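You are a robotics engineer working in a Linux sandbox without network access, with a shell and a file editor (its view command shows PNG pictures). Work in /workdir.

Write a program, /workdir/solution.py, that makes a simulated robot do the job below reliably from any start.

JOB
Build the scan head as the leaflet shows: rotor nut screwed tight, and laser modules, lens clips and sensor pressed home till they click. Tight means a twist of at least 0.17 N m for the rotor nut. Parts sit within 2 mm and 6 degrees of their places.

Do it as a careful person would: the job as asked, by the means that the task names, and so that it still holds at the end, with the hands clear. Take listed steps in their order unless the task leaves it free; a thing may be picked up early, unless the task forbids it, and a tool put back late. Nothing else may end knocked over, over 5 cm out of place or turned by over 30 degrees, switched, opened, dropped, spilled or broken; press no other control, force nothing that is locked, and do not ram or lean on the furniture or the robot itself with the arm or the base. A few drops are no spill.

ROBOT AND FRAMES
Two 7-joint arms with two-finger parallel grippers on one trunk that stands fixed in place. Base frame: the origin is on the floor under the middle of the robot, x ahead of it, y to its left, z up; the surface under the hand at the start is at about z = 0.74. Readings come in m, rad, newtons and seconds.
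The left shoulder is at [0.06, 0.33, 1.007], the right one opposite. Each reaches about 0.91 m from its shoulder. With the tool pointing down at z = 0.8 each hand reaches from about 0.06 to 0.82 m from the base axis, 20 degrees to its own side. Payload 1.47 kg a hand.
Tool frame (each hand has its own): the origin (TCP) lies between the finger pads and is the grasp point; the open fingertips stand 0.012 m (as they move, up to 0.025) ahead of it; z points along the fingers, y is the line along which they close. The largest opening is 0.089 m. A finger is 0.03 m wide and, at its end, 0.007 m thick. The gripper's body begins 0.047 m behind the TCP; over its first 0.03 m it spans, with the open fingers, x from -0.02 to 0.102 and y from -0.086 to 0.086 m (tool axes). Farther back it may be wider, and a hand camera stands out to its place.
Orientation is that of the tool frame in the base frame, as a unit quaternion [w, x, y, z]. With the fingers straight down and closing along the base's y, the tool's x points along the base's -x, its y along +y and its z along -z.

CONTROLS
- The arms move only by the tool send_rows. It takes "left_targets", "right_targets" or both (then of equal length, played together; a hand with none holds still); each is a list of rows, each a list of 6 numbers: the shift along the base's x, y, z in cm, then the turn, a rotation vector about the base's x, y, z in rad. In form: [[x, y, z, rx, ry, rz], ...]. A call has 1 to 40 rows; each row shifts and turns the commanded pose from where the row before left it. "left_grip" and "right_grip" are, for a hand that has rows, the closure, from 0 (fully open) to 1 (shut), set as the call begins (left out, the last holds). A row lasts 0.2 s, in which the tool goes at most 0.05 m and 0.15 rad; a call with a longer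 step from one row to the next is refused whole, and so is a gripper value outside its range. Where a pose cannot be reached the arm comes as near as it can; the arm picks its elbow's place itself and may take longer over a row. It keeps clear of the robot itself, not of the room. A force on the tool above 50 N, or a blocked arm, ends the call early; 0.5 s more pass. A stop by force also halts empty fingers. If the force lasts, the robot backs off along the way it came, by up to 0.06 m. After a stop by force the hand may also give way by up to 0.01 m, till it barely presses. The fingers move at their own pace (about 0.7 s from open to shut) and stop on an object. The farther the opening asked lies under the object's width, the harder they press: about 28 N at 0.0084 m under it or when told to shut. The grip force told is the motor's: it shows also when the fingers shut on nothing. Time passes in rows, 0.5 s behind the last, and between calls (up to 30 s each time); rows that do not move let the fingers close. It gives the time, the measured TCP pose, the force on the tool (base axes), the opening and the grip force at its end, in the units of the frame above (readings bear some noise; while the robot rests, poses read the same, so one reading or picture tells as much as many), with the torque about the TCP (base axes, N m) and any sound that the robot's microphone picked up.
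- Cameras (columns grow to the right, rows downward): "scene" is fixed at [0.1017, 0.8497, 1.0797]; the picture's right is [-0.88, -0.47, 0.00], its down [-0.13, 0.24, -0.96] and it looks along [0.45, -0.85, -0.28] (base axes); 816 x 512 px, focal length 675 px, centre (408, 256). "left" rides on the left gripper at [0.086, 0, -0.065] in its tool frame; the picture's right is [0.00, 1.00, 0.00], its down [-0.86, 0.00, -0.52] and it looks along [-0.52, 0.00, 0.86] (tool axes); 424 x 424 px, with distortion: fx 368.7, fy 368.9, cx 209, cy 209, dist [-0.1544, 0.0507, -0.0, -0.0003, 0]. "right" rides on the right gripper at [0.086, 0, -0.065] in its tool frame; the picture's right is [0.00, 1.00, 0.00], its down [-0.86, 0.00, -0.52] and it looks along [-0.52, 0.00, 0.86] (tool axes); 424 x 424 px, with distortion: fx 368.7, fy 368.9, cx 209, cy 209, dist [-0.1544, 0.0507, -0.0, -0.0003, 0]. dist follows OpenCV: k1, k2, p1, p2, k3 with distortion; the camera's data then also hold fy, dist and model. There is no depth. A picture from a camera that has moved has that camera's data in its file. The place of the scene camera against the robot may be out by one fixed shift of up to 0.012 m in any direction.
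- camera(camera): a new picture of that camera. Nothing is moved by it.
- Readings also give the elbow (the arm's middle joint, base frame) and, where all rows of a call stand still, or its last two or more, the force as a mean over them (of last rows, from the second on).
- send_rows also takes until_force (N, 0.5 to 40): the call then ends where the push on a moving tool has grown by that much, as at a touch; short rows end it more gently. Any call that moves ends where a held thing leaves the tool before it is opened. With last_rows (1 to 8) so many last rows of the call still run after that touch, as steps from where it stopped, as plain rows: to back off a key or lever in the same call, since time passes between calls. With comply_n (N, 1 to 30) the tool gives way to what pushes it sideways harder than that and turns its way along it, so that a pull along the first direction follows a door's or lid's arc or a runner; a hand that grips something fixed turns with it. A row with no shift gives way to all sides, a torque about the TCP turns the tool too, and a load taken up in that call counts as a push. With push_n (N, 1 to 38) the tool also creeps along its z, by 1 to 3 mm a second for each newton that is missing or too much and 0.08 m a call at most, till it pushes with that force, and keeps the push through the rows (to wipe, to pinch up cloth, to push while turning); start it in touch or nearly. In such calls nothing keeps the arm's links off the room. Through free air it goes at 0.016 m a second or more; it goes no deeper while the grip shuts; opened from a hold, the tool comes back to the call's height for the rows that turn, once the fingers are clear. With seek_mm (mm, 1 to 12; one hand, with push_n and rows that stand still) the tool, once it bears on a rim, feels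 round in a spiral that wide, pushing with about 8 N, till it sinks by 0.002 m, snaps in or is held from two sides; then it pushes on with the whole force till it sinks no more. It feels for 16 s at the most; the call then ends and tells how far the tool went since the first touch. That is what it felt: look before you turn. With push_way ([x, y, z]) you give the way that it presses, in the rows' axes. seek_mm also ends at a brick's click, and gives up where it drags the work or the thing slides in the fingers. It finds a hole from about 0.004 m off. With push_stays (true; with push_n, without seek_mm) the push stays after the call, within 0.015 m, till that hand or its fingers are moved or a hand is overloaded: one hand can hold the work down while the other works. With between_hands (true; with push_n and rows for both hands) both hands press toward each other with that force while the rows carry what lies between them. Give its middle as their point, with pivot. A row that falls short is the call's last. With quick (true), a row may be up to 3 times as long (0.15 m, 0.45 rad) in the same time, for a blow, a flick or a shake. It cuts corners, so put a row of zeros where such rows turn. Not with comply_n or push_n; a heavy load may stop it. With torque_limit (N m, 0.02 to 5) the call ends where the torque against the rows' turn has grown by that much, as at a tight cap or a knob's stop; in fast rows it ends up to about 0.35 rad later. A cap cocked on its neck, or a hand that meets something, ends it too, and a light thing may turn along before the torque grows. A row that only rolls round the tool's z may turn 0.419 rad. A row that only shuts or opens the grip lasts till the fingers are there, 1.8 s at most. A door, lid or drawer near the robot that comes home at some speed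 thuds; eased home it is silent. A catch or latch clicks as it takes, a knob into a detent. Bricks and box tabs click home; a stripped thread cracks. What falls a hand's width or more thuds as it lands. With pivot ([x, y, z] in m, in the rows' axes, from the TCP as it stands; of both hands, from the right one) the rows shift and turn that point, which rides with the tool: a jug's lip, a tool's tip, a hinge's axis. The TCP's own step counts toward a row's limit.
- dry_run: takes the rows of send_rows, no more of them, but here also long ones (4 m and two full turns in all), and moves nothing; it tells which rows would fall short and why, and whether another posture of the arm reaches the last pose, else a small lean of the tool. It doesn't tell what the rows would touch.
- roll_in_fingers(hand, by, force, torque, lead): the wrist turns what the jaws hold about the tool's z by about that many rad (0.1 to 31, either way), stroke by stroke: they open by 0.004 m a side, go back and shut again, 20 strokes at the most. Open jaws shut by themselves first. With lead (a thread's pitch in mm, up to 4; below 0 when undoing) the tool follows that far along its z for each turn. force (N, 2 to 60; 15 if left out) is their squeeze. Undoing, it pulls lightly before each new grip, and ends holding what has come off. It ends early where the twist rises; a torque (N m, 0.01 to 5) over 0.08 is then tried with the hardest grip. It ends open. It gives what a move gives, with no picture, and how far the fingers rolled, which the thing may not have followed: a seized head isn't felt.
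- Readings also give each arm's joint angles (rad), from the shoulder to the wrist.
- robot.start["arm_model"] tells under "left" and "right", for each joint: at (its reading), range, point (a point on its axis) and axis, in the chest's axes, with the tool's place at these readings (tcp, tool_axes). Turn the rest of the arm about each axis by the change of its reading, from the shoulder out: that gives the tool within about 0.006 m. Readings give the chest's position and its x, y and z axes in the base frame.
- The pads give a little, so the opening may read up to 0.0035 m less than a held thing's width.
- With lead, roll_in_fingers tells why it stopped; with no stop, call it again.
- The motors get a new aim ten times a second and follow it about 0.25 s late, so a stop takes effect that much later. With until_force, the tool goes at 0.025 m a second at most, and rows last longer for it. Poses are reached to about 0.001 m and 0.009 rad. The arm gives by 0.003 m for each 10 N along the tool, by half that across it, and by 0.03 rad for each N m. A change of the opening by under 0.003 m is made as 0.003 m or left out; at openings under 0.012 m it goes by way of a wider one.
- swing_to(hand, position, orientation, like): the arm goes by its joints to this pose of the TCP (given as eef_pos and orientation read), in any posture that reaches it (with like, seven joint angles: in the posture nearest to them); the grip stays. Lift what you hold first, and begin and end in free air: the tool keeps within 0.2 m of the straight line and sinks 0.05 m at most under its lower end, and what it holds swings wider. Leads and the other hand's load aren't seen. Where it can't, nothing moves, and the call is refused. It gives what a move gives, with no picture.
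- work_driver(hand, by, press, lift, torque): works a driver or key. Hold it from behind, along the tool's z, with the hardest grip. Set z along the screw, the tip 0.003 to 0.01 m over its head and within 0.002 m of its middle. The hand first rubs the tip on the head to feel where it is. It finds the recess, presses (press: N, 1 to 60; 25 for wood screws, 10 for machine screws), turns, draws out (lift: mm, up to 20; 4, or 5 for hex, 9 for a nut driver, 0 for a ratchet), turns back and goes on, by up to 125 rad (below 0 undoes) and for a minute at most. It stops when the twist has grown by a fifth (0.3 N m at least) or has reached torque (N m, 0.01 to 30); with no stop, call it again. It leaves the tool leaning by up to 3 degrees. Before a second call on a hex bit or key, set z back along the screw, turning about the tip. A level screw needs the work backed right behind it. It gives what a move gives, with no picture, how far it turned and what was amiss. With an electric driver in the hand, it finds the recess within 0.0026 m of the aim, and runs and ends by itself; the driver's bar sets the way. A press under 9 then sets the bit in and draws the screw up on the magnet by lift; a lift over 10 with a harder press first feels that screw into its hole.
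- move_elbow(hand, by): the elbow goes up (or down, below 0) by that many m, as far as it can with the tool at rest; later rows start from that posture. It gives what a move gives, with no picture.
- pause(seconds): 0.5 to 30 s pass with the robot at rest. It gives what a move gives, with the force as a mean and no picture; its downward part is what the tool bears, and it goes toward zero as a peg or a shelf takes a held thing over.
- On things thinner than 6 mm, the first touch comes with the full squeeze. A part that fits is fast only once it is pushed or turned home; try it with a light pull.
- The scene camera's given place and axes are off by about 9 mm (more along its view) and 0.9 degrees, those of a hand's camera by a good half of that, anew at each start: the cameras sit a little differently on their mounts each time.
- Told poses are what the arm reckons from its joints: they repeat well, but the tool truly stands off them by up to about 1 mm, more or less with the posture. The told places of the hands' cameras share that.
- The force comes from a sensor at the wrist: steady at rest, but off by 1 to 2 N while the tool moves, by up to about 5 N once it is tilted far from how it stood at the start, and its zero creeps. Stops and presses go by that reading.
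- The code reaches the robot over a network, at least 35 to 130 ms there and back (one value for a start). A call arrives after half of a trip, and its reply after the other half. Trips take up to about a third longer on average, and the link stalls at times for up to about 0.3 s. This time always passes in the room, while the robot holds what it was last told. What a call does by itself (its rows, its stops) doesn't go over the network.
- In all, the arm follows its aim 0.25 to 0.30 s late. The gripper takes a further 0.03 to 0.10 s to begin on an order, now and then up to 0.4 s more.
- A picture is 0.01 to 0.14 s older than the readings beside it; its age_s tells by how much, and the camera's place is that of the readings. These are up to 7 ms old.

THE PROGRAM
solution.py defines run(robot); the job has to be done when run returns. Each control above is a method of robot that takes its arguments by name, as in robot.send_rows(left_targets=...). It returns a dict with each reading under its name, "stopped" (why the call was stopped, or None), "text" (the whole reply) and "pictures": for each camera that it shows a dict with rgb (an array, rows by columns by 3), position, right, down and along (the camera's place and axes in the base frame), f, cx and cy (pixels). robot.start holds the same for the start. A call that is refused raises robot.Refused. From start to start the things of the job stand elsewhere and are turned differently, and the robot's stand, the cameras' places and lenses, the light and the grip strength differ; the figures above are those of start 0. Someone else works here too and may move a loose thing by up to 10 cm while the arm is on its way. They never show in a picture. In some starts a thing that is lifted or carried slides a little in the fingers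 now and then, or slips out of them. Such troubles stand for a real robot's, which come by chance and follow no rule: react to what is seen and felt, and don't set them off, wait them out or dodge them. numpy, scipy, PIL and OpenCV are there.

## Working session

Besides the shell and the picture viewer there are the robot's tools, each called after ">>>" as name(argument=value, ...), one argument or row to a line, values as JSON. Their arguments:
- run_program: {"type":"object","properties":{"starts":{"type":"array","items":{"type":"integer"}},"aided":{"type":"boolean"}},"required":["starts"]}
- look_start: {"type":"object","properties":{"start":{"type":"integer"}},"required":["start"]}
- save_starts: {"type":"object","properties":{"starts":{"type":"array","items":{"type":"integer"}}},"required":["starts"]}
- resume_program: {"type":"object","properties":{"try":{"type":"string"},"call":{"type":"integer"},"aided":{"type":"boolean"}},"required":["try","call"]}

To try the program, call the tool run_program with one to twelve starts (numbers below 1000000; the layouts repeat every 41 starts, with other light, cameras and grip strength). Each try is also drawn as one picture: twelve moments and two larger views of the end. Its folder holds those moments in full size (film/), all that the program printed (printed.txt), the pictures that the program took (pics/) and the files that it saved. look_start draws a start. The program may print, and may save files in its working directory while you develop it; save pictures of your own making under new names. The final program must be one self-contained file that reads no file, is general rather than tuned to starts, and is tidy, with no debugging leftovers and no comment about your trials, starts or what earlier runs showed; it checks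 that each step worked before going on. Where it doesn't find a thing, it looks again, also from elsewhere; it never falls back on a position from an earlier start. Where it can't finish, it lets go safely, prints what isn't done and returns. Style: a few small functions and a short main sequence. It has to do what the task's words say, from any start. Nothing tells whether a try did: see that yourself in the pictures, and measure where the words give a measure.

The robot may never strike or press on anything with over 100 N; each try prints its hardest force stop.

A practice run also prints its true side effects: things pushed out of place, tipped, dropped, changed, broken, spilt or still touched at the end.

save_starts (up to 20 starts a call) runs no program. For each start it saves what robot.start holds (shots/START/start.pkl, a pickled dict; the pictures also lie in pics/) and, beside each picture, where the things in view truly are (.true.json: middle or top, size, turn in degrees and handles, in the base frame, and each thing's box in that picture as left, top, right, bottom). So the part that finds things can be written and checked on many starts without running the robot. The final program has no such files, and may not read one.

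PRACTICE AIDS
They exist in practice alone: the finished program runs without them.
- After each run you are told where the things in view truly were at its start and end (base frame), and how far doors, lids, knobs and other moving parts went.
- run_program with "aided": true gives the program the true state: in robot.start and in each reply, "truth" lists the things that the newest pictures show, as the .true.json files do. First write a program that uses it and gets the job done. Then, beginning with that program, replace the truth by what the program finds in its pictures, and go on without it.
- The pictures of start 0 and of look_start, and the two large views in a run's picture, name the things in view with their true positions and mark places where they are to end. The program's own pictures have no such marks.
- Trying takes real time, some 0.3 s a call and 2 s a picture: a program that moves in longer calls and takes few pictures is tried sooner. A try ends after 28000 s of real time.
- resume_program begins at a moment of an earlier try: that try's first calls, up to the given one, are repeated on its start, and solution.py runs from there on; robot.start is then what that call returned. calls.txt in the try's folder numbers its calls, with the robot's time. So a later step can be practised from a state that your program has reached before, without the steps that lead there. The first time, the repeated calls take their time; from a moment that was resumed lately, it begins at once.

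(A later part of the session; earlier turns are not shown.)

```bash
cd /workdir/dev/src; cat a_*.py b_*.py c_*.py d_*.py
```

```text
"""Builds the scan head: mirrors, collimators, lasers, rotor, long lens, clips and sensor.

Every part is found by fitting its shape to the hand cameras' pictures, stood upright if it
lies, lined up with its place by sight, and put in by feel. Poses are 4 x 4 matrices in the
base frame, in m; shapes are drawn in mm.
"""
from contextlib import suppress
from dataclasses import dataclass
from functools import cache
from itertools import product

import cv2
import numpy as np
from numpy.linalg import inv, norm
from scipy.optimize import least_squares
from scipy.spatial.distance import cdist
from scipy.spatial.transform import Rotation

MM = 0.001
X, Y, Z = np.eye(3)


class Trouble(Exception):
    """A step did not work out."""


class Lost(Exception):
    """The job can't be finished."""


class NoWay(Trouble):
    """The arm can't get there."""


# ---------------------------------------------------------------- geometry

def rot(vector):
    return Rotation.from_rotvec(vector).as_matrix()


def rotvec(matrix):
    return Rotation.from_matrix(matrix).as_rotvec()


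def pose(position=(0, 0, 0), rotation=np.eye(3)):
    T = np.eye(4)
    T[:3, :3], T[:3, 3] = rotation, position
    return T


def spin(degrees):
    return pose(rotation=rot(Z * np.radians(degrees)))


def raised(T, height):
    return pose(Z * height) @ T


def apply(T, points):
    return points @ T[:3, :3].T + T[:3, 3]


def unit(v):
    return v / np.maximum(norm(v, axis=-1, keepdims=True), 1e-12)


def nudged(T, twist):
    """T shifted and turned about its own origin, both in the outer frame's axes."""
    return pose(T[:3, 3] + twist[:3], rot(twist[3:]) @ T[:3, :3])


def offset(A, B):
    """The twist that nudges B into A."""
    return np.r_[A[:3, 3] - B[:3, 3], rotvec(A[:3, :3] @ B[:3, :3].T)]


def align(a, b):
    """The least turn that takes the direction a to b."""
    axis = np.cross(a, b)
    return rot((unit(axis) if norm(axis) > 1e-9 else X) * np.arctan2(norm(axis), a @ b))


DOWN = np.diag([-1.0, 1.0, -1.0])
MOUNT = pose([0.086, 0, -0.065], rot(-Y * 0.5446) @ rot(Z * np.pi / 2))


# ---------------------------------------------------------------- shapes

BENCH, PLATE, WHITE, BLACK, RED, METAL, BRASS, SHINY, GREY = range(9)
TONES = np.array([  # colour under the room's amber light: of a side, and of a top
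    [(205, 88, 30), (205, 88, 30)], [(190, 80, 35), (255, 190, 95)],
    [(215, 105, 52), (250, 190, 95)], [(50, 12, 14), (85, 25, 22)],
    [(175, 8, 12), (250, 25, 45)], [(220, 115, 45), (220, 115, 45)],
    [(200, 100, 35), (255, 180, 110)], [(140, 140, 255), (255, 255, 255)], [(60, 12, 12), (135, 38, 22)]], float)
UPRIGHT = (0, 2, 1)  # axes for an outline that is drawn in x and z
INK = 0.004          # mm that a flat mark stands out


def prism(outline, low, high, material, axes=(0, 1, 2)):
    """A convex piece: two rings of corners and a material."""
    rings = np.zeros((2, len(outline), 3))
    rings[..., axes[:2]] = outline
    rings[..., axes[2]] = [[low], [high]]
    return rings * MM, material


def mirrored(*right_half):
    """The outline that has these corners and their mirror images in x."""
    half = np.array(right_half, float)
    return np.vstack([half, half[::-1] * (-1, 1)])


def box(x0, x1, y0, y1, z0, z1, material=BLACK):
    return prism([(x0, y0), (x1, y0), (x1, y1), (x0, y1)], z0, z1, material)


def disc(radius, corners=20, at=(0, 0)):
    angles = np.arange(corners) * 2 * np.pi / corners
    return np.c_[np.cos(angles), np.sin(angles)] * radius + at


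def grown(outline, by):
    along = unit(np.roll(outline, -1, 0) - outline)
    out = np.c_[along[:, 1], -along[:, 0]]
    before = np.roll(out, 1, 0)
    return outline + by * (out + before) / (1 + (out * before).sum(1))[:, None]


def placed(pieces, T):
    return [(apply(T, rings), material) for rings, material in pieces]


def socket(outline):
    inner, outer = grown(outline, 0.43), grown(outline, 3.8)
    return [prism([inner[i - 1], outer[i - 1], outer[i], inner[i]], 0, 7, BLACK)
            for i in range(len(outline))]


class Model:
    """Convex pieces, kept as planes (to cast rays) and as points along their edges."""

    def __init__(self, pieces, spacing=1.5 * MM):
        self.materials = np.array([material for _, material in pieces])
        self.middles = np.array([rings.mean((0, 1)) for rings, _ in pieces])
        self.radii = np.array([norm(r - r.mean((0, 1)), axis=2).max() for r, _ in pieces])
        self.hulls = [rings.reshape(-1, 3) for rings, _ in pieces]
        self.corners = np.vstack(self.hulls)
        self.planes, starts, ends = [], [], []
        for middle, ((a, b), _) in zip(self.middles, pieces):
            cap = np.cross(a[1] - a[0], a[2] - a[0])
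            normals = unit(np.vstack([np.cross(np.roll(a, -1, 0) - a, b - a), cap, cap]))
            on = np.vstack([a, a[0], b[0]])
            normals *= np.sign(((on - middle) * normals).sum(1))[:, None]
            self.planes.append(np.c_[normals, (normals * on).sum(1)])
            starts += [a, b, a]
            ends += [np.roll(a, -1, 0), np.roll(b, -1, 0), b]
        starts, runs = np.vstack(starts), np.vstack(ends) - np.vstack(starts)
        counts = (norm(runs, axis=1) / spacing + 0.6).astype(int)
        edge = np.repeat(np.arange(len(runs)), counts)
        share = (np.arange(len(edge)) - (np.cumsum(counts) - counts)[edge] + 0.5) / counts[edge]
        self.points = starts[edge] + runs[edge] * share[:, None]
        self.tangents = unit(runs[edge])


MIRROR_FOOT = mirrored((14, -6), (8, 6))
COLLIMATOR_FOOT = mirrored((12, -6), (12, 6))
LASER_FOOT = mirrored((10, -20), (10, 10.5), (5, 20))
SENSOR_FOOT = mirrored((9, -9), (9, 3), (3, 9))
LENS_BULGE = [(side * x, side * (6.9 + 5 * (1 - (x / 27.8) ** 2)))
              for side in (-1, 1) for x in np.linspace(-27.8, 27.8, 9)]
COLUMNS, SPINDLE = (-135, -85, -35, 15), (105, 62)
BENCH_Z, PLATE_THICKNESS = 0.74, 14 * MM


def seat(x, y, z=0, degrees=0):
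    return pose(np.array([x, y, z]) * MM) @ spin(degrees)


@dataclass(eq=False)
class Kind:
    """A sort of part. Its frame stands in the middle of its foot, z up."""
    name: str
    solids: list       # what the fingers meet
    marks: list        # what only shows
    seats: list        # its places on the plate
    folds: int         # how many turns about z look the same
    rests: list        # the directions that are up when it is laid out
    falls: list        # others that can be up after a fall
    grips: list        # lines to shut the fingers along, those good for fitting first
    fitting: int       # how many of the grips are good for fitting
    bare: float        # mm of its foot that the fingers leave free while fitting
    entry: float       # mm above its place at which it meets the rim or the shaft
    clicks: bool = False

    def __post_init__(self):
        pieces, body, material = self.solids + self.marks, Model(self.solids, MM), self.solids[0][1]
        self.model, self.coarse = Model(pieces), Model(pieces, 3 * MM)
        self.colour = {SHINY: WHITE, GREY: BLACK}.get(material, material)
        self.body, self.outline = body.corners, np.vstack([body.corners, body.points])
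        self.middle = (self.body.min(0) + self.body.max(0)) / 2
        self.radius = norm(self.body - self.middle, axis=1).max()

    def resting(self, up, x, y, degrees):
        """Its pose on the bench, with its middle over x, y."""
        R = rot(Z * np.radians(degrees)) @ align(up, Z)
        return pose([x, y, BENCH_Z - (self.body @ up).min()] - R @ self.middle * (1, 1, 0), R)

    def lies(self, x, y, fallen):
        """Its poses on the bench over x, y, a small turn apart; with those after a fall, if asked."""
        return [self.resting(up, x, y, degrees) for up in self.rests + self.falls * fallen
                for degrees in np.arange(0, 360 / self.folds if up[2] else 360, np.degrees(0.0045 / self.radius))]

    def lies_flat(self, T):
        """Whether in this pose it rests on the bare bench."""
        return max((self.rests + self.falls) @ T[2, :3]) > 0.994 and apply(T, self.body)[:, 2].min() < BENCH_Z + 3 * MM

    def alike(self, A, B, within):
        """Whether two poses of it look the same."""
        return cdist(apply(A, self.model.corners), apply(B, self.model.corners)).min(1).max() < within


MIRROR = Kind(
    "beam mirror", [prism(MIRROR_FOOT, 0, 34, WHITE)],
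    [box(-10.9, 10.9, -5, -2.8, 34, 34.5), box(-10.7, 10.7, -6.4, -6, 10.7, 31.1),
     box(-9.2, 9.2, -6.4 - INK, -6, 12.2, 29.6, METAL),
     *[prism(disc(2.3, 8, (x, 24.5)), 6, 6.6, BLACK, UPRIGHT) for x in (-4, 4)]],
    [seat(x, 45, 0, 45) for x in COLUMNS], 1, [Z], [-Z, Y, -Y], [Y, X, Z], 1, 17, 7)
COLLIMATOR = Kind(
    "collimator lens", [prism(mirrored((12, 0), (12, 31.2), (11.2, 32)), -6, 6, BLACK, UPRIGHT),
                        *[prism(disc(8.9, 16, (0, 22)), s * 6, s * 6.9, METAL, UPRIGHT) for s in (-1, 1)]], [],
    [seat(x, -10) for x in COLUMNS], 2, [Z], [-Z, Y, X], [X, Y, Z], 1, 16, 7)
LASER = Kind(
    "laser module", [prism(LASER_FOOT, 0, 30, RED), prism(disc(3, 12, (0, 22)), 20, 22.8, BRASS, UPRIGHT)],
    [box(-7.9, 7.9, -15.1, 6.8, 29, 30 + INK, WHITE), prism([(-7.2, -7), (7.2, -7), (0, 5.8)], 29, 30 + 2 * INK, BLACK)],
    [seat(x, -70) for x in COLUMNS], 1, [Z, X, -X], [-Z, Y], [X, Z], 1, 14, 7, True)
POLYGON = Kind(
    "polygon mirror", [prism(disc(27, 8), 0, 12, SHINY)],
    [prism(disc(18.9, 32), -INK, 12 + INK, WHITE), prism(disc(4.5, 16), -2 * INK, 12 + 2 * INK, BLACK)],
    [seat(*SPINDLE, 13.5)], 8, [Z], [], [rot(Z * np.pi / 8 * k) @ X for k in (1, 3, 5, 7)], 4, 2, 32)
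AROUND = [rot(Z * np.pi / 6 * k) @ X for k in range(6)]
RING = Kind(
    "clamp ring", [prism(disc(13.1, 24), 0, 7.7, GREY)], [prism(disc(4.4, 16), -INK, 7.7 + INK, BLACK)],
    [seat(*SPINDLE, 25.5)], 12, [Z], [X], AROUND + [Z], 6, 1.5, 20)
NUT = Kind(
    "rotor nut", [prism(disc(11.7, 24), 0, 16, WHITE)], [prism(disc(4.5, 16), -INK, 16 + INK, BLACK)],
    [seat(*SPINDLE, 33.5)], 12, [Z], [X], AROUND + [Z], 6, 3, 12)
LENS = Kind(
    "long scan lens", [box(-45, 45, -6.9, 6.9, 0, 26, WHITE), prism(LENS_BULGE, 0, 26, WHITE)], [],
    [seat(100, -22)], 2, [Z], [Y], [Y, Z], 1, 9, 25.6)
CLIP = Kind(
    "lens clip", [box(-6.9, 6.9, -14.9, 14.9, 14.3, 17.8, RED), *[box(-6.9, 6.9, s * 11.7, s * 14.9, 0, 14.3, RED) for s in (-1, 1)]], [],
    [seat(x, -22, 12.1) for x in (60, 140)], 2, [Z, X], [-Z, Y], [Y, X], 1, 11.7, 13.5, True)
SENSOR = Kind(
    "sensor", [prism(SENSOR_FOOT, 0, 30, WHITE)],
    [box(-1.9, 1.9, 9, 9.3, 12.8, 26), prism([(-4.9, -5), (4.9, -5), (0, 5.7)], 29, 30 + INK, BLACK)],
    [seat(143, -82)], 1, [Z, X, -X], [-Z, Y], [X, Y, Z], 2, 14, 7, True)
KINDS = [MIRROR, COLLIMATOR, LASER, POLYGON, RING, NUT, LENS, CLIP, SENSOR]  # the leaflet's order
UNFASTENED = (MIRROR, COLLIMATOR)                                            # these only stand in their sockets


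def fittings():
    """What stands on the bare plate: the spindle, the sockets and the brackets of the long lens."""
    pieces = [prism(disc(19.9, 32, SPINDLE), 0, 13.4, BLACK), prism(disc(4, 12, SPINDLE), 13.4, 45.5, METAL)]
    for kind, foot in ((MIRROR, MIRROR_FOOT), (COLLIMATOR, COLLIMATOR_FOOT),
                       (LASER, LASER_FOOT), (SENSOR, SENSOR_FOOT)):
        for place in kind.seats:
            pieces += placed(socket(foot), place)
    bracket = [box(45.45, 50.3, -11.4, 11.4, 0, 25.6)]
    for s in (-1, 1):
        bracket += [box(29.7, 50.3, s * 7.3, s * 11.4, 0, 25.6),
                    *[box(x, x + 2.7, s * 11.4, s * 14.2, 0, 22.8) for x in (29.7, 47.6)]]
    return pieces + placed(bracket, LENS.seats[0]) + placed(bracket, LENS.seats[0] @ spin(180))


BASE_PLATE = Model([box(-164.2, 164.2, -104.2, 104.2, -14, 0, PLATE), *fittings()], 2 * MM)


def leaning_card(x0, x1, y):
    """The room that a leaflet on its stand takes, in slices, from its lower edge back."""
    return [box(x0, x1, y + d, y + d + 10, -14, min(1.75 * d + 8, 255)) for d in range(0, 170, 10)]


LEAFLET = Model(leaning_card(-215, 215, -2), 1)
FURNITURE = Model([  # what stands fixed round the plate: a tray, a rig, another leaflet, the next table's work
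    box(368, 492, -62, 62, -14, 22), box(512, 800, -100, 100, -14, 250), *leaning_card(365, 800, 190),
    box(-540, -460, -40, 170, -14, 50), box(-800, -540, -200, 400, -14, 200)], 1)


def fingertip(width):
    """How far ahead of the TCP the fingers end at this opening."""
    return np.sqrt(0.055 ** 2 - (width - 0.018) ** 2 / 4) - 0.030


def hand_pieces(width, gap=0):
    """Boxes round the hand as it opens from this width by a gap a side, in the tool frame; fingers first."""
    shut, w, tip = width / MM / 2, (width / 2 + gap) / MM, fingertip(width) / MM
    pieces = []
    for s in (-1, 1):
        pieces += [box(-16, 16, s * shut, s * (w + 7.3), tip - 19, tip),
                   box(-16, 16, s * shut, s * (w + 14), tip - 45, tip - 18)]
    return pieces + [box(-18, 18, -w - 24, w + 24, -60, tip - 40), box(-20, 20, -w - 42, w + 42, -100, tip - 54),
                     box(-38, 38, -54, 54, -150, -77), box(62, 103, -22, 22, -88, -47),
                     box(30, 80, -12, 12, -135, -62), box(-50, 50, -50, 50, -290, -150)]


# ---------------------------------------------------------------- sight

GAMMA = 2.2


def cast(eye, rays, scene):
    """The depth and the colour that each ray meets in a list of (model, pose)."""
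    depth, colour = np.full(len(rays), np.inf), np.tile(TONES[BENCH, 0], (len(rays), 1))
    axis = unit(rays.sum(0))
    fan = norm(rays - axis, axis=1).max(initial=0)
    for model, T in scene:
        origin = (eye - T[:3, 3]) @ T[:3, :3]
        to = model.middles - origin
        far = norm(to, axis=1)
        aside = norm(to - far[:, None] * (axis @ T[:3, :3]), axis=1)
        for piece in np.flatnonzero(aside < 1.2 * model.radii + fan * far):
            ray = np.flatnonzero((rays @ (T[:3, :3] @ to[piece])) ** 2 > far[piece] ** 2 - model.radii[piece] ** 2)
            if len(ray):
                planes, (side, top) = model.planes[piece], TONES[model.materials[piece]]
                normals = planes[:, :3] @ T[:3, :3].T
                slope = normals @ rays[ray].T + 1e-12
                t = (planes[:, 3] - planes[:, :3] @ origin)[:, None] / slope
                entering = np.where(slope < 0, t, -np.inf)
                first, last = entering.max(0), np.where(slope > 0, t, np.inf).min(0)
                hit = (first > 0) & (first < np.minimum(last, depth[ray]))
                up = np.maximum(normals[entering[:, hit].argmax(0), 2:], 0)
                depth[ray[hit]], colour[ray[hit]] = first[hit], side + up * (top - side)
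    return depth, colour


def sample(image, pixels, smooth=cv2.INTER_LINEAR):
    return cv2.remap(image, pixels.astype(np.float32), None, smooth, borderMode=cv2.BORDER_REPLICATE)


class View:
    """A hand camera's picture, free of distortion, with the camera's pose T."""
    SIZE, CENTRE = 464, 231.5

    def __init__(self, picture, width, correction):
        self.f = f = picture["f"]
        lens = np.array([[f, 0, picture["cx"]], [0, picture["fy"], picture["cy"]], [0, 0, 1]])
        ideal = np.array([[f, 0, self.CENTRE], [0, f, self.CENTRE], [0, 0, 1]])
        source = cv2.initUndistortRectifyMap(lens, np.array(picture["dist"], float), None, ideal,
                                             (self.SIZE, self.SIZE), cv2.CV_32FC2)[0]
        light = sample((picture["rgb"].astype(np.float32) / 255) ** GAMMA, source, cv2.INTER_CUBIC)
        self.light = cv2.GaussianBlur(np.maximum(light, 0), (0, 0), 0.6)
        self.rgb = 255 * self.light ** (1 / GAMMA)
        axes = np.array([picture["right"], picture["down"], picture["along"]]).T
        self.told = pose(picture["position"], rot(rotvec(axes)))
        self.tool, self.T = self.told @ inv(MOUNT), self.told @ correction
        self.fingers = (Model(hand_pieces(width)[:4], 1), self.tool)
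        self.valid = ((source > 2) & (source < len(picture["rgb"]) - 3)).all(2).astype(np.uint8)
        self.open = self.clear_of([])
        self.bench, self.blurred = self.bench_colour(), {}

    def bench_colour(self):
        """The commonest colour that isn't as pale as the plate or the leaflet."""
        rgb = self.rgb[::4, ::4][self.open[::4, ::4] > 0]
        greens = np.linspace(45, 125, 41)
        votes = np.exp(-np.square((rgb[:, 1, None] - greens) / 8)).sum(0)
        return np.median(rgb[abs(rgb[:, 1] - greens[votes.argmax()]) < 15], axis=0)

    def clear_of(self, scene):
        """1 for the pixels that show neither the fingers nor anything of the scene, 0 for the others."""
        mask = self.valid.copy()
        for model, T in [self.fingers, *scene]:
            for corners in model.hulls:
                cv2.fillConvexPoly(mask, cv2.convexHull(self.project(apply(T, corners)).astype(np.int32)), 0)
        return mask

    @property
    def eye(self):
        return self.T[:3, 3]

    def project(self, points):
        seen = (points - self.eye) @ self.T[:3, :3]
        return seen[..., :2] / np.maximum(seen[..., 2:], 0.01) * self.f + self.CENTRE

    def rays(self, pixels):
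        return unit(np.insert(pixels - self.CENTRE, 2, self.f, -1)) @ self.T[:3, :3].T

    def shows(self, points, mask):
        """For each point, whether it falls on a set pixel of the mask."""
        u, v = np.moveaxis(np.clip(self.project(points) + 0.5, 0, self.SIZE - 1).astype(int), -1, 0)
        return mask[v, u] > 0

    def slopes(self, distance):
        """The slopes of red and green along the rows and columns, blurred by about a mm at that distance."""
        blur = max(round(self.f * MM / distance), 1)
        if blur not in self.blurred:
            soft = cv2.GaussianBlur(self.rgb[..., :2], (0, 0), blur)
            self.blurred[blur] = np.dstack(np.gradient(soft, axis=(1, 0))) * np.float32(np.hypot(blur, 1.2) / 18)
        return self.blurred[blur]

    def edges(self, model, T, others):
        """The model's edge points that should show: each with its way across the edge, the change
        of colour there, and whether it is shiny, so that the change may go either way."""
        points = apply(T, model.points)
        across = np.cross(unit(points - self.eye), model.tangents @ T[:3, :3].T)
        keep = self.shows(points, self.valid) & (norm(across, axis=1) > 0.3) & (points[:, 2] > BENCH_Z + 2 * MM)
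        points, across = points[keep], unit(across[keep])
        rays = unit(points - self.eye) + across * np.array([-1.6, -0.03, 0.03, 1.6])[:, None, None] / self.f
        depth, colour = cast(self.eye, unit(rays).reshape(-1, 3), [(model, T), self.fingers, *others])
        steps = np.diff(colour.reshape(4, -1, 3), axis=0)
        before, step, after = norm(steps, axis=2)
        keep = abs(depth.reshape(4, -1)[1:3].min(0) - norm(points - self.eye, axis=1)) < 0.5 * MM
        keep &= (step > 45) & (np.maximum(before, after) < 0.45 * step)
        shiny = (colour[:, 2] > 254).reshape(4, -1).any(0)[keep, None]
        hue = unit(np.where(shiny, (2, 2, 1), steps[1, keep]))
        return apply(inv(T), points[keep]), across[keep] @ T[:3, :3], hue, shiny

    def match(self, T, edges, reach):
        """For each edge point: how its place goes with a nudge to T, how far off it is seen, how clearly."""
        points, across, hue = apply(T, edges[0]), edges[1] @ T[:3, :3].T, edges[2][..., None]
        if not len(points):
            return np.zeros((0, 6)), np.zeros(0), np.zeros(0)
        plane = across @ self.T[:3, :2]
        normal, steps = unit(plane)[:, None], np.arange(-reach - 1, reach + 1.01, 0.5)
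        line = self.project(points)[:, None] + normal * steps[:, None]
        profile = sum(sample(self.light, line + k * normal[..., ::-1] * (1, -1), cv2.INTER_CUBIC) for k in (-1, 0, 1)) / 3
        profile /= np.sqrt(profile.mean(1, keepdims=True) + 0.01)
        rise = ((profile[:, 2:] - profile[:, :-2]) @ hue)[..., 0]
        rise = np.where(edges[3], abs(rise), rise)
        left, middle, right, steps = rise[:, :-2], rise[:, 1:-1], rise[:, 2:], steps[2:-2]
        peaks = middle * ((middle >= left) & (middle > right))
        best = np.arange(len(points)), (peaks * np.exp(-0.5 * (steps / reach) ** 2)).argmax(1)
        bend = np.minimum(left[best] + right[best] - 2 * middle[best], -1e-9)
        distance = steps[best[1]] + 0.5 * np.clip((left[best] - right[best]) / bend / 2, -1, 1)
        slope = across * (self.f / ((points - self.eye) @ self.T[:3, 2]) / norm(plane, axis=1))[:, None]
        return np.c_[slope, np.cross(points - T[:3, 3], slope)], distance, np.clip((peaks[best] - 0.015) / 0.045, 0, 1)


@dataclass
class Fit:
    T: np.ndarray
    doubt: np.ndarray  # the covariance of a nudge to T
    expected: int      # how many edge points should show
    share: float       # the share of them that does

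    @property
    def evidence(self):
        return np.sqrt(self.expected) * (self.share - 0.4)


def fit(model, T, views, others, spread, reaches=(5, 3, 2), axes=np.eye(3)):
    """Lays a model's edges on those in the pictures; T may be off by spread, along and about the axes."""
    frame, start = np.kron(np.eye(2), axes), T
    prior = frame @ np.diag(1 / np.square(spread)) @ frame.T
    for count, reach in enumerate(reaches):
        if count % 3 == 0:
            edges = [view.edges(model, T, others) for view in views]
        matches = [view.match(T, its_edges, reach) for view, its_edges in zip(views, edges)]
        slopes, distances, clarity = map(np.concatenate, zip(*matches))
        step = np.zeros(6)
        for tolerance in np.geomspace(reach / 2, reach / 6, 5):
            weighted = slopes.T * clarity / (1 + ((distances - slopes @ step) / tolerance) ** 2)
            doubt = inv(weighted @ slopes + prior)
            step = doubt @ (weighted @ distances + prior @ offset(start, T))
        T = nudged(T, step)
    found = clarity @ (abs(distances - slopes @ step) < 1)
    return Fit(T, doubt, len(clarity), found / max(len(clarity), 1))


def spread(level, height, tilt, turn):
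    """Six doubts from mm across and along z, and degrees of tilt and of turn."""
    return np.r_[np.array([level, level, height]) * MM, np.radians([tilt, tilt, turn])]


def calibrated(sightings, plate):
    """The camera's true seat on the hand and the plate's pose, from (view, fit of the plate) pairs."""
    arm_noise = np.diag(np.square(spread(0.4, 0.4, 0.08, 0.08)))
    plate = pose([*plate[:2, 3], BENCH_Z + PLATE_THICKNESS], align(plate[:3, 2], Z) @ plate[:3, :3])

    def misfit(x):
        correction, moved = nudged(np.eye(4), x[:6]), nudged(plate, x[6:])
        return np.concatenate([x / np.r_[spread(6, 6, 0.6, 0.6), spread(30, 1, 0.05, 5)]] + [
            np.linalg.solve(np.linalg.cholesky(found.doubt + arm_noise),
                            offset(view.told @ correction @ inv(view.T) @ found.T, moved))
            for view, found in sightings])

    x = least_squares(misfit, np.zeros(12), x_scale=MM).x
    return nudged(np.eye(4), x[:6]), nudged(plate, x[6:])


# ---------------------------------------------------------------- arms

OPEN = 0.0888


class Arm:
    """One arm: its readings, its kinematics and its plain moves."""

    def __init__(self, robot, side):
        self.robot, self.side, self.reply = robot, side, robot.start
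        model = robot.start["arm_model"][side]
        chest = pose(robot.start["chest position"], np.array(robot.start["chest axes"]).T)
        self.zero, self.limits = np.array(model["at"]), np.array(model["range"])
        self.pivots, self.axes = apply(chest, np.array(model["point"])), np.array(model["axis"]) @ chest[:3, :3].T
        self.end = chest @ pose(model["tcp"], np.array(model["tool_axes"]).T)
        self.shoulder, self.aim, self.correction = self.pivots[0], self.tool, np.eye(4)
        self.other, self.load, self.parked, self.barred, self.heard = None, None, False, [], ""

    def reading(self, name):
        return np.array(self.reply[f"{self.side}_{name}"])

    @property
    def tool(self):
        turn = Rotation.from_quat(np.roll(self.reading("orientation"), -1))
        return pose(self.reading("eef_pos"), turn.as_matrix())

    @property
    def width(self):
        return float(self.reading("width"))

    def chain(self, joints):
        """For rows of joint angles: the tool's poses, and the joints' places and axes."""
        turns = rot((self.axes * (joints - self.zero)[..., None]).reshape(-1, 3)).reshape(-1, 7, 3, 3)
        T, pivots, axes = np.tile(np.eye(4), (len(joints), 1, 1)), [], []
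        for i, (pivot, axis) in enumerate(zip(self.pivots, self.axes)):
            pivots.append(T[:, :3, :3] @ pivot + T[:, :3, 3])
            axes.append(T[:, :3, :3] @ axis)
            T[:, :3, :3] = T[:, :3, :3] @ turns[:, i]
            T[:, :3, 3] = pivots[-1] - T[:, :3, :3] @ pivot
        return T @ self.end, np.stack(pivots, 1), np.stack(axes, 1)

    def postures(self, goals):
        """An elbow-up posture for each tool pose, the wrist's place in it, and whether it is a good one."""
        out = goals[:, :3, 3] - 0.2 * goals[:, :3, 2] - self.shoulder
        joints = np.tile([0, 0.3, 0, 1.6, 0, 1.2, 0], (len(goals), 1))
        joints[:, 0] = np.arctan2(out[:, 1], out[:, 0]) * self.axes[0, 2]
        roll = self.chain(joints)[0].transpose(0, 2, 1)[:, :3, :3] @ goals[:, :3, :3]
        joints[:, 6] = -np.arctan2(roll[:, 1, 0] - roll[:, 0, 1], roll[:, 0, 0] + roll[:, 1, 1])
        for _ in range(10):
            tools, pivots, axes = self.chain(joints)
            turn = rotvec(goals[:, :3, :3] @ tools[:, :3, :3].transpose(0, 2, 1))
            error = np.c_[goals[:, :3, 3] - tools[:, :3, 3], 0.2 * turn]
            effect = np.concatenate([np.cross(axes, tools[:, None, :3, 3] - pivots), 0.2 * axes], 2)
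            effect[:, 2] = 0  # the upper arm doesn't roll
            step = (effect @ np.linalg.solve(effect.transpose(0, 2, 1) @ effect + 1e-4 * np.eye(6), error[..., None]))[..., 0]
            joints += step / np.maximum(1, abs(step).max(1, keepdims=True) / 0.7)
        joints[:, 6] = (joints[:, 6] + np.pi) % (2 * np.pi) - np.pi
        wrist = pivots[:, 5]
        good = (norm(error, axis=1) < MM) & (norm(wrist - self.shoulder, axis=1) < 0.64) & (wrist[:, 0] > 0.14)
        good &= np.minimum(joints - self.limits[:, 0], self.limits[:, 1] - joints).min(1) > 0.14
        for barred in self.barred:
            good &= abs(joints - barred).max(1) > 0.2
        return joints, wrist, good & (joints[:, 5] > 0.25) & (joints[:, 0] < 1.25)

    def call(self, control, **arguments):
        """Uses a control of the robot. Returns why it was stopped, if it was."""
        try:
            self.reply = getattr(self.robot, control)(**arguments)
        except self.robot.Refused as refusal:
            raise NoWay(refusal)
        self.heard += self.reply.get("heard", "")
        return self.reply["stopped"]

    def send(self, path, **options):
        """Plays tool poses as rows."""
        rows, scale = [], np.repeat([100, 1], 3)
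        for T in path:
            row = offset(T, self.aim) * scale
            rows.append(np.r_[row[:3].round(2), row[3:].round(3)])
            self.aim = nudged(self.aim, rows[-1] / scale)
        stopped = self.call("send_rows", **{f"{self.side}_targets": np.array(rows).tolist()}, **options)
        if stopped or "push_n" in options:
            self.aim = self.tool
        return stopped

    def move(self, goal, step=0.04, **options):
        """Goes straight to a pose."""
        way = offset(goal, self.aim)
        count = min(int(max(norm(way[:3]) / step, norm(way[3:]) / 0.1)) + 1, 40)
        return self.send([nudged(self.aim, way * (i + 1) / count) for i in range(count)], **options)

    def grip(self, width):
        self.send([self.aim], **{f"{self.side}_grip": float(np.clip(1 - width / OPEN, 0, 1))})

    def swing(self, goal, joints):
        stopped = self.call("swing_to", hand=self.side, position=goal[:3, 3].tolist(), like=joints.tolist(),
                            orientation=np.roll(Rotation.from_matrix(goal[:3, :3]).as_quat(), 1).tolist())
        self.aim = self.tool if stopped else goal
        return stopped

    def look(self):
        return View(self.robot.camera(camera=self.side)["pictures"][self.side], self.width, self.correction)
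```

```bash
cd /workdir/dev/src; cat e_*.py f_*.py g_*.py
```

```text
# ---------------------------------------------------------------- telling parts apart

CELL = 3 * MM
GRID = np.stack(np.meshgrid(np.arange(0.1, 1.1, CELL), np.arange(-0.85, 0.75, CELL), BENCH_Z, indexing="ij"), -1)[:, :, 0]


def contrast(rgb, bench=TONES[BENCH, 0]):
    """Red and green against the bench's; the light holds next to no blue."""
    return np.log((rgb[..., :2] + 25) / (bench[:2] + 25))


def morph(image, how, across, along):
    return cv2.morphologyEx(image, how, np.ones((int(along / CELL) | 1, int(across / CELL) | 1), np.uint8))


def find_plate(views):
    """The plate's rough pose, by matching its picture from above."""
    def pattern(green, shown):
        logs = np.log(green + 20) * shown
        return np.float32(logs - shown * cv2.GaussianBlur(logs, (0, 0), 5) / (cv2.GaussianBlur(shown, (0, 0), 5) + 1e-3))

    span, top = np.arange(-70, 71) * CELL, GRID + Z * PLATE_THICKNESS
    seen = sum(pattern(sample(v.rgb, v.project(top))[..., 1], 1.0 * v.shows(top, v.open)) for v in views)
    rays = unit(np.stack(np.meshgrid(span, span, -5, indexing="ij"), -1).reshape(-1, 3))
    green = cast(5 * Z, rays, [(BASE_PLATE, np.eye(4))])[1][:, 1].reshape(len(span), -1)
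    drawn, tries = pattern(cv2.GaussianBlur(green, (0, 0), 0.7), np.ones_like(green)), []
    for degrees in np.arange(-120.0, -59, 2):
        turned = cv2.warpAffine(drawn, cv2.getRotationMatrix2D((70, 70), degrees, 1), drawn.shape)
        scores = cv2.filter2D(seen, -1, turned, borderType=cv2.BORDER_CONSTANT)
        tries.append((scores.max(), pose(top.reshape(-1, 3)[scores.argmax()]) @ spin(degrees)))
    return max(tries, key=lambda t: t[0])[1]


def find_leaflet(views, plate):
    """The pose of the leaflet's stand behind the plate: where a pale sheet is paler than its surround."""
    slope = np.array([0, 0.5, 0.866])
    inside, outside = (np.array(
        [X * x + slope * gap for gap in gaps for x in np.linspace(-0.2, 0.2, 15)]
        + [X * side * (0.21 - gap) + slope * up for gap in gaps for side in (-1, 1) for up in np.linspace(0.02, 0.2, 8)])
        for gaps in ((0.006, 0.012), (-0.004, -0.010)))
    poses = np.array([plate @ seat(x, y, 0, degrees) for x in range(-132, 133, 6)
                      for y in range(220, 300, 4) for degrees in range(-16, 17, 2)])
    scores = 0
    for view in views:
        pale = np.clip(contrast(view.rgb, view.bench)[..., 1] / 0.4, 0, 1).astype(np.float32)
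        a, b = ((poses[:, :3, :3] @ (points - Z * 0.011).T + poses[:, :3, 3:]).transpose(0, 2, 1)
                for points in (inside, outside))
        shown = view.shows(a, view.open) & view.shows(b, view.open)
        scores += ((sample(pale, view.project(a)) - sample(pale, view.project(b))) * shown).sum(1)
    return poses[scores.argmax()]


def blots(view, scene):
    """Spots on the bench that nothing in the scene explains, each with its colour, the largest first."""
    shown = view.shows(GRID, cv2.erode(view.clear_of(scene), np.ones((7, 7), np.uint8)))
    red, green = np.moveaxis(contrast(sample(view.rgb, view.project(GRID)), view.bench), -1, 0) * shown
    bare = cv2.blur(1.0 * shown * (abs(green) < 0.35), (31, 31)) / (cv2.blur(1.0 * shown, (31, 31)) + 0.05)
    found = []
    for material, image, least in ((WHITE, green, 0.25), (RED, red - green, 0.45), (BLACK, -red, 0.38)):
        lines = np.maximum(morph(image, cv2.MORPH_OPEN, 0, 0.13), morph(image, cv2.MORPH_OPEN, 0.13, 0))
        mask = ((image - np.maximum(lines, 0) > least) & (bare > 0.4)).astype(np.uint8)
        _, labels, stats, _ = cv2.connectedComponentsWithStats(morph(mask, cv2.MORPH_CLOSE, 0.008, 0.008))
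        for label in np.flatnonzero((stats[:, 4] > 7) & (stats[:, 4] < 600)):
            middle = GRID[labels == label].mean(0)
            ray = view.eye - middle
            found.append((stats[label, 4], middle + ray / ray[2] * 0.014, material))
    return [blot[1:] for blot in sorted(found, key=lambda blot: -blot[0])]


RESTING = spread(4, 0.6, 0.4, 12)


def square(reach, step):
    span = step * np.arange(-round(reach / step), round(reach / step) + 1)
    return np.stack(np.meshgrid(span, span, 0), -1)[:, :, 0]


def sliding(view, model, T, shifts, heed=None):
    """How well a picture bears out a model's edges, for each shift of its pose; heed weights the pixels."""
    points, across, hue, shiny = view.edges(model, T, [])
    if len(points) < 5:
        return np.zeros(shifts.shape[:-1], np.float32)
    pixels = view.project(apply(T, points)[:, None] + shifts.reshape(-1, 3))
    ways = unit(across @ T[:3, :3].T @ view.T[:3, :2])[:, :, None] * hue[:, None, :2]
    rises = (sample(view.slopes(norm(T[:3, 3] - view.eye)), pixels) @ np.float32(ways.reshape(-1, 4, 1)))[..., 0]
    scores = np.clip(np.where(shiny, abs(rises), rises), -0.5, 1) - 0.4
    return (scores if heed is None else (scores + 0.1) * sample(heed, pixels)).sum(0).reshape(shifts.shape[:-1])


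@dataclass
class Guess:
    kind: Kind
    T: np.ndarray
    evidence: float


def best_shift(kind, T, shifts, scores):
    return Guess(kind, pose(shifts.reshape(-1, 3)[scores.argmax()]) @ T, scores.max())


def distinct(guesses, within, most):
    """The best guesses that differ from each other."""
    kept = []
    for guess in sorted(guesses, key=lambda guess: -guess.evidence):
        if len(kept) < most and not any(g.kind is guess.kind and g.kind.alike(g.T, guess.T, within) for g in kept):
            kept.append(guess)
    return kept


def weighed(guess, view, others):
    """A guess at a resting part, fitted to one more picture, with what that adds to the evidence."""
    found = fit(guess.kind.model, guess.T, [view], others, RESTING, (4, 3, 2, 2))
    return Guess(guess.kind, found.T, guess.evidence + found.evidence)


def guesses(view, spot, kinds, others, fallen):
    """What may rest on the bench at a spot, the likeliest first."""
    shifts = square(0.016, 1.8 * MM)
    rough = [best_shift(kind, T, shifts, sliding(view, kind.coarse, T, shifts))
             for kind in kinds for T in kind.lies(*spot[:2], fallen)]
    least = max(0.4 * max(guess.evidence for guess in rough), 1)
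    rough = distinct([guess for guess in rough if guess.evidence > least], 6 * MM, 10)
    priors = [Guess(g.kind, g.T, -0.6 * (max(g.kind.rests @ g.T[2, :3]) < 0.9)) for g in rough]
    return distinct([weighed(guess, view, others) for guess in priors], 4 * MM, 4)


def unexplained(view, scene, furniture):
    """1 for the pixels clear of the furniture and of all edges of the scene, 0 for the others."""
    free = np.float32(view.clear_of(furniture))
    for model, T in scene:
        u, v = np.clip(view.project(apply(T, model.points)) + 0.5, 0, view.SIZE - 1).astype(int).T
        free[v, u] = 0
    return cv2.erode(free, np.ones((5, 5), np.uint8))


def fallen_pose(views, kind, spot, reach, scene, furniture):
    """The best guess at a part that lies anyhow and on anything near a spot, from pictures of several sides."""
    step = max(reach / 36, 1.5 * MM)
    level = square(reach, step)
    shifts = level + np.arange(-0.022, 0.027, 0.004)[:, None, None, None] * Z
    prepared, rough = [], []
    for view in views:  # a shift up or down shows as a level one does
        rays = spot + shifts - view.eye
        same = (view.eye - spot + rays * (spot - view.eye)[2] / rays[..., 2:] - level[0, 0]) / step
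        prepared.append((view, unexplained(view, scene, furniture), same[..., :2].reshape(len(shifts), -1, 2)))
    for T in kind.lies(*spot[:2], True):
        T = pose(spot - apply(T, kind.middle)) @ T
        scores = sum(sample(sliding(view, kind.coarse, T, level, heed), same) for view, heed, same in prepared)
        rough.append(best_shift(kind, T, shifts, scores))
    fits = [fit(kind.model, guess.T, views, scene, spread(5, 5, 12, 12), (8, 6, 4, 3, 2, 2, 2))
            for guess in distinct(rough, 6 * MM, 16)]
    return max(fits, key=lambda found: found.evidence)


# ---------------------------------------------------------------- what is where

@dataclass(eq=False)
class Part:
    kind: Kind
    T: np.ndarray
    place: int = None      # which of its kind's places it has been put in
    perched: bool = False  # whether it lies askew, or on something

    @property
    def middle(self):
        return apply(self.T, self.kind.middle)


class Bench:
    """The plate, the leaflet and the parts, as last seen."""

    def __init__(self, plate):
        self.plate, self.parts = plate, []
        self.lost = plate[:3, 3]               # where a part last went missing
        self.upset, self.jolted = False, []    # whether any may have fallen; those in place that it may have hit
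        self.leaflets = [plate @ seat(x, 200) for x in (-130, 130)]  # anywhere here, till it has been seen

    def scene(self, without=None):
        return [(BASE_PLATE, self.plate)] + [(p.kind.model, p.T) for p in self.parts if p is not without]

    def furniture(self):
        return [(FURNITURE, self.plate)] + [(LEAFLET, T) for T in self.leaflets]

    def relief(self, without=None):
        return Relief(self.scene(without) + self.furniture())

    def loose(self, kind=None):
        return [p for p in self.parts if p.place is None and kind in (None, p.kind)]

    def surplus(self, kind):
        return sum(p.kind is kind for p in self.parts) - len(kind.seats)

    def free(self, kind):
        """The numbers of a kind's places that are still empty."""
        return [i for i in range(len(kind.seats)) if not any(p.kind is kind and p.place == i for p in self.parts)]

    def due(self):
        """The kinds of the parts that are still to go in, in their order."""
        return [kind for kind in KINDS for _ in self.free(kind)]

    def near(self, spot, distance):
        return [p for p in self.parts if norm((p.middle - spot)[:2]) < distance]

    def notice(self, view, without=None):
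        """Brings the loose parts up to date with a picture, and adds those that are new in it."""
        for part in self.loose():
            if part is not without and not part.perched and view.shows(apply(part.T, part.kind.body), view.open).all():
                found = fit(part.kind.model, part.T, [view], self.scene(part), RESTING, (4, 3, 2))
                if found.expected > 20 and found.share < 0.4:
                    self.identify(view, part.middle, part.kind.colour, part)
        for spot, colour in blots(view, self.scene() + self.furniture()):
            if apply(inv(self.plate), spot)[1] > -0.2 and not self.near(spot, 0.022):
                self.identify(view, spot, colour)

    def identify(self, view, spot, colour, old=None):
        """Notes the part that a picture shows at a spot, in place of the old note."""
        kinds = [kind for kind in KINDS if kind.colour == colour]
        for guess in guesses(view, spot, kinds, self.scene(old), self.upset)[:1]:
            if view.shows(apply(guess.T, guess.kind.body), view.open).all() and guess.evidence > 1.7:
                self.parts = [p for p in self.parts if p is not old] + [Part(guess.kind, guess.T)]

    def lose(self, part):
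        self.parts.remove(part)
        self.lost = part.middle


class Relief:
    """How high things stand over each spot of the bench."""
    CORNER, STEP, SHAPE = np.array([0, -0.9]), 1.5 * MM, (1200, 800)

    def __init__(self, scene):
        self.maps = {0: np.full(self.SHAPE, BENCH_Z, np.float32)}
        hulls = [apply(T, corners) for model, T in scene for corners in model.hulls]
        for corners in sorted(hulls, key=lambda corners: corners[:, 2].max()):
            cv2.fillConvexPoly(self.maps[0], cv2.convexHull(self.cells(corners)), corners[:, 2].max())

    def cells(self, points):
        return ((points[..., :2] - self.CORNER) / self.STEP + 0.5).astype(np.int32)

    def room(self, points, margin):
        """The least height of each set of points over whatever stands within the margin of them."""
        if margin not in self.maps:
            size = 2 * round(margin / self.STEP) + 1
            shape = cv2.MORPH_ELLIPSE if size < 20 else cv2.MORPH_RECT
            self.maps[margin] = cv2.dilate(self.maps[0], cv2.getStructuringElement(shape, (size, size)))
        u, v = np.moveaxis(self.cells(points), -1, 0)
        under = self.maps[margin][v.clip(0, self.SHAPE[0] - 1), u.clip(0, self.SHAPE[1] - 1)]
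        return (points[..., 2] - under).min(-1)


# ---------------------------------------------------------------- choosing holds

@dataclass(eq=False)
class Hold:
    G: np.ndarray  # the tool's pose in the part's frame
    width: float
    cost: float
    fitting: bool = False
    gap: float = 5 * MM  # between an open finger and the part


@cache
def hand_points(width, gap):
    """Points all over the fingers, from shut on this width to open, and over the rest of the hand."""
    def filled(pieces, spacing):
        points = []
        for rings, _ in pieces:
            low, high = rings.min((0, 1)), rings.max((0, 1))
            grid = np.array(list(product(*map(np.linspace, low, high, ((high - low) / spacing + 2).astype(int)))))
            points.append(grid[((grid == low) | (grid == high)).any(1)])
        return np.vstack(points)

    pieces = hand_pieces(width, gap)
    return filled(pieces[:4], 7 * MM), filled(pieces[4:], 22 * MM)


SHIFTS = np.mgrid[-18:19, -24:25].reshape(2, -1).T  # mm of the fingertips from the part's middle: aside, ahead


def hold_grid(kind, y, z):
    """For these tool axes and each of the shifts: the tool's pose, the fingertips' place, and how deep they hold."""
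    x, points = np.cross(y, z), kind.outline
    low, high = (points @ y).min(), (points @ y).max()
    tips = kind.middle + y * ((low + high) / 2 - kind.middle @ y) + SHIFTS @ [x, z] * MM
    depths = np.min([np.minimum((tips @ z)[:, None] - MM - face @ z, 15 * MM - abs((tips @ x)[:, None] - face @ x)).max(1)
                     for face in (points[points @ y < low + 0.6 * MM], points[points @ y > high - 0.6 * MM])], 0)
    tools = np.tile(pose(rotation=np.array([x, y, z]).T), (len(tips), 1, 1))
    tools[:, :3, 3] = tips - z * fingertip(high - low)
    return tools, tips, depths, round(high - low, 4)


def best_hold(kind, y, z, margins, fitting):
    """The deepest hold with these tool axes that keeps the fingers off each (up, margin) support."""
    tools, tips, depths, width = hold_grid(kind, y, z)
    worth = depths - abs(SHIFTS[:, 0]) * 0.2 * MM - SHIFTS[:, 1] * 0.01 * MM
    for up, margin in margins:
        worth[tips @ up - 16 * MM * abs(np.cross(y, z) @ up) < (kind.body @ up).min() + margin * MM] = -1
    best = worth.argmax()
    return Hold(tools[best], width, 0.6 - 40 * depths[best], fitting) if worth[best] > 2 * MM else None


@cache
def holds(kind):
    """The ways to take a part: to fit it, to carry it as it rests, and to turn it to another rest."""
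    found = []
    for number, line in enumerate(kind.grips):
        for y, quarter, degrees in product((line, -line), range(4), (-25, -12, 0, 12, 25, 45)):
            z = rot(y * np.radians(90 * quarter + degrees)) @ (X if abs(y[2]) > 0.5 else -Z)
            ups = [(up, 2) for up in kind.rests + kind.falls if up @ z < -0.4 and abs(up @ y) < 0.1]
            if number < kind.fitting and z[2] < -0.999:
                found.append(best_hold(kind, y, z, [(Z, kind.bare)], True))
            else:
                found += [best_hold(kind, y, z, [up], False) for up in ups]
            if len(ups) == 2:
                found.append(best_hold(kind, y, z, [(up, 3) for up, _ in ups], False))
    return [hold for hold in found if hold]


def moved(poses, points):
    return points @ poses[:, :3, :3].transpose(0, 2, 1) + poses[:, None, :3, 3]


def hold_costs(arms, options, poses, relief, slant=0.15):
    """For each pose of a part, each arm and each hold: how awkward it is; infinite if it can't be done."""
    costs, tried = np.full((len(poses), len(arms), len(options)), np.inf), []
    for h, hold in enumerate(options):
        tools, (fingers, hand) = poses @ hold.G, hand_points(hold.width, hold.gap)
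        which = np.flatnonzero((tools[:, 2, 2] < -0.35) & (abs(tools[:, 2, 1]) < slant))
        which = which[relief.room(moved(tools[which], fingers), 1.5 * MM) > 0.3 * MM]
        which = which[relief.room(moved(tools[which], hand), 9 * MM) > 3 * MM]
        tight = relief.room(moved(tools[which], fingers), 4.5 * MM) < 0
        tried += [(p, h, tools[p], hold.cost + 0.7 * t + 0.6 * np.arccos(-tools[p, 2, 2].clip(-1))) for p, t in zip(which, tight)]
    if tried:
        p, h, tools, cost = map(np.array, zip(*tried))
        for a, arm in enumerate(arms):
            joints, wrists, good = arm.postures(tools)
            stretch = norm(wrists - arm.shoulder, axis=1)
            good &= (relief.room(wrists[:, None], 0.06) > 0.06) & (stretch < 0.633) & (abs(joints[:, 6]) < 2.85)
            costs[p[good], a, h[good]] = (cost + 4 * np.maximum(stretch - 0.55, 0))[good]
    return costs


def spare_poses(kind, ups, plate, relief, seed):
    """Poses in which a part could be left on the bench for a new hold."""
    chance = np.random.default_rng(seed)
    spots = apply(plate, chance.uniform((-0.36, -0.155, 0), (0.32, 0.2, 0), (4000, 3)))
    rim = np.insert(np.vstack([disc(kind.radius + 0.008, 12), disc(0.012, 5)]), 2, -0.012, axis=1)
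    spots = spots[relief.room(spots[:, None] + rim, 9 * MM) > 0][:300]
    return np.array([kind.resting(ups[chance.integers(len(ups))], x, y, chance.uniform(0, 360)) for x, y, _ in spots])


@dataclass
class Step:
    arm: Arm
    part: Part
    hold: Hold
    goal: np.ndarray  # where the part is to go
    place: int        # which of its places that is; None for a spot on the bench


def next_step(arms, bench, part):
    """The first move of the easiest way to bring a part into a free place; None if there is no way."""
    kind, relief = part.kind, bench.relief(part)
    places = [(i, bench.plate @ kind.seats[i] @ spin(360 * k / kind.folds))
              for i in bench.free(kind) for k in range(kind.folds)]
    numbers, goals = map(list, zip(*places))
    here = hold_costs(arms, holds(kind), part.T[None], relief)[0]
    there = hold_costs(arms, holds(kind), np.array(goals), relief) + [0 if h.fitting else np.inf for h in holds(kind)]
    for seed in range(3):
        if np.isfinite(here + there).any() or np.isinf(here).all():
            break
        spare = spare_poses(kind, [Z] * 2 + kind.rests + kind.falls * 2, bench.plate, relief, seed)
        costs = hold_costs(arms, holds(kind), spare, relief)
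        detour = 1.5 + norm(spare[:, :2, 3] - goals[0][:2, 3], axis=1)
        onward = there.min(0)
        for _ in range(4):
            stop = costs + ((costs + onward).min((1, 2)) + detour)[:, None, None]
            onward = np.minimum(onward, stop.min(0))
        numbers, goals, there = numbers + [None] * len(spare), goals + list(spare), np.vstack([there, stop])
    total = here + there + norm(np.array(goals)[:, :2, 3] - part.middle[:2], axis=1)[:, None, None]
    g, a, h = np.unravel_index(total.argmin(), total.shape)
    return Step(arms[a], part, holds(kind)[h], goals[g], numbers[g]) if np.isfinite(total.min()) else None


@cache
def odd_holds(kind):
    """Many more holds, shallow and off-centre ones too, for a part that leans or is hemmed in."""
    found = []
    for line, side, degrees in product(kind.grips + [Y] * (kind is LASER), (1, -1), range(0, 360, 15)):
        y, poor = side * line, kind is LASER and line is Y  # its emitter gives a poor hold
        z = rot(y * np.radians(degrees)) @ (X if abs(y[2]) > 0.5 else -Z)
        tools, _, depths, width = hold_grid(kind, y, z)
        for aside, deep in product((-12, -6, 0, 6, 12), (3, 5, 8, 12)):
            which = np.flatnonzero((SHIFTS[:, 0] == aside) & (depths > deep * MM))
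            if len(which):
                found.append(Hold(tools[which[0]], width, 1.5 - deep / 8 + abs(aside) / 20 + poor, gap=3 * MM))
    return found


def spare_spot(arm, bench, part, hold, seed):
    """A pose nearby on the bench to leave a part in with this hold, flat if that can be; None if there is none."""
    up, y, relief = part.T[2, :3], hold.G[:3, 1], bench.relief(part)
    flat = [face for face in (X, Y, Z, -X, -Y, -Z) if face @ up > 0.7 and abs(face @ y) < 0.1]
    for face in flat + [unit(up - y * (up @ y))]:
        spare = spare_poses(part.kind, [face], bench.plate, relief, seed)
        costs = hold_costs([arm], [hold], spare, relief)[:, 0, 0] + 5 * norm(spare[:, :3, 3] - part.middle, axis=1)
        if np.isfinite(costs.min()):
            return spare[costs.argmin()]


def way_out(arms, bench, part):
    """A move that takes a part to an open spot by whatever hold there is; None if there is none."""
    options = odd_holds(part.kind)
    costs = hold_costs(arms, options, part.T[None], bench.relief(part), 0.7)[0]
    for a, h in np.transpose(np.unravel_index(costs.argsort(None)[:12], costs.shape)):
        goal = spare_spot(arms[a], bench, part, options[h], h) if np.isfinite(costs[a, h]) else None
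        if goal is not None:
            return Step(arms[a], part, options[h], goal, None)
```

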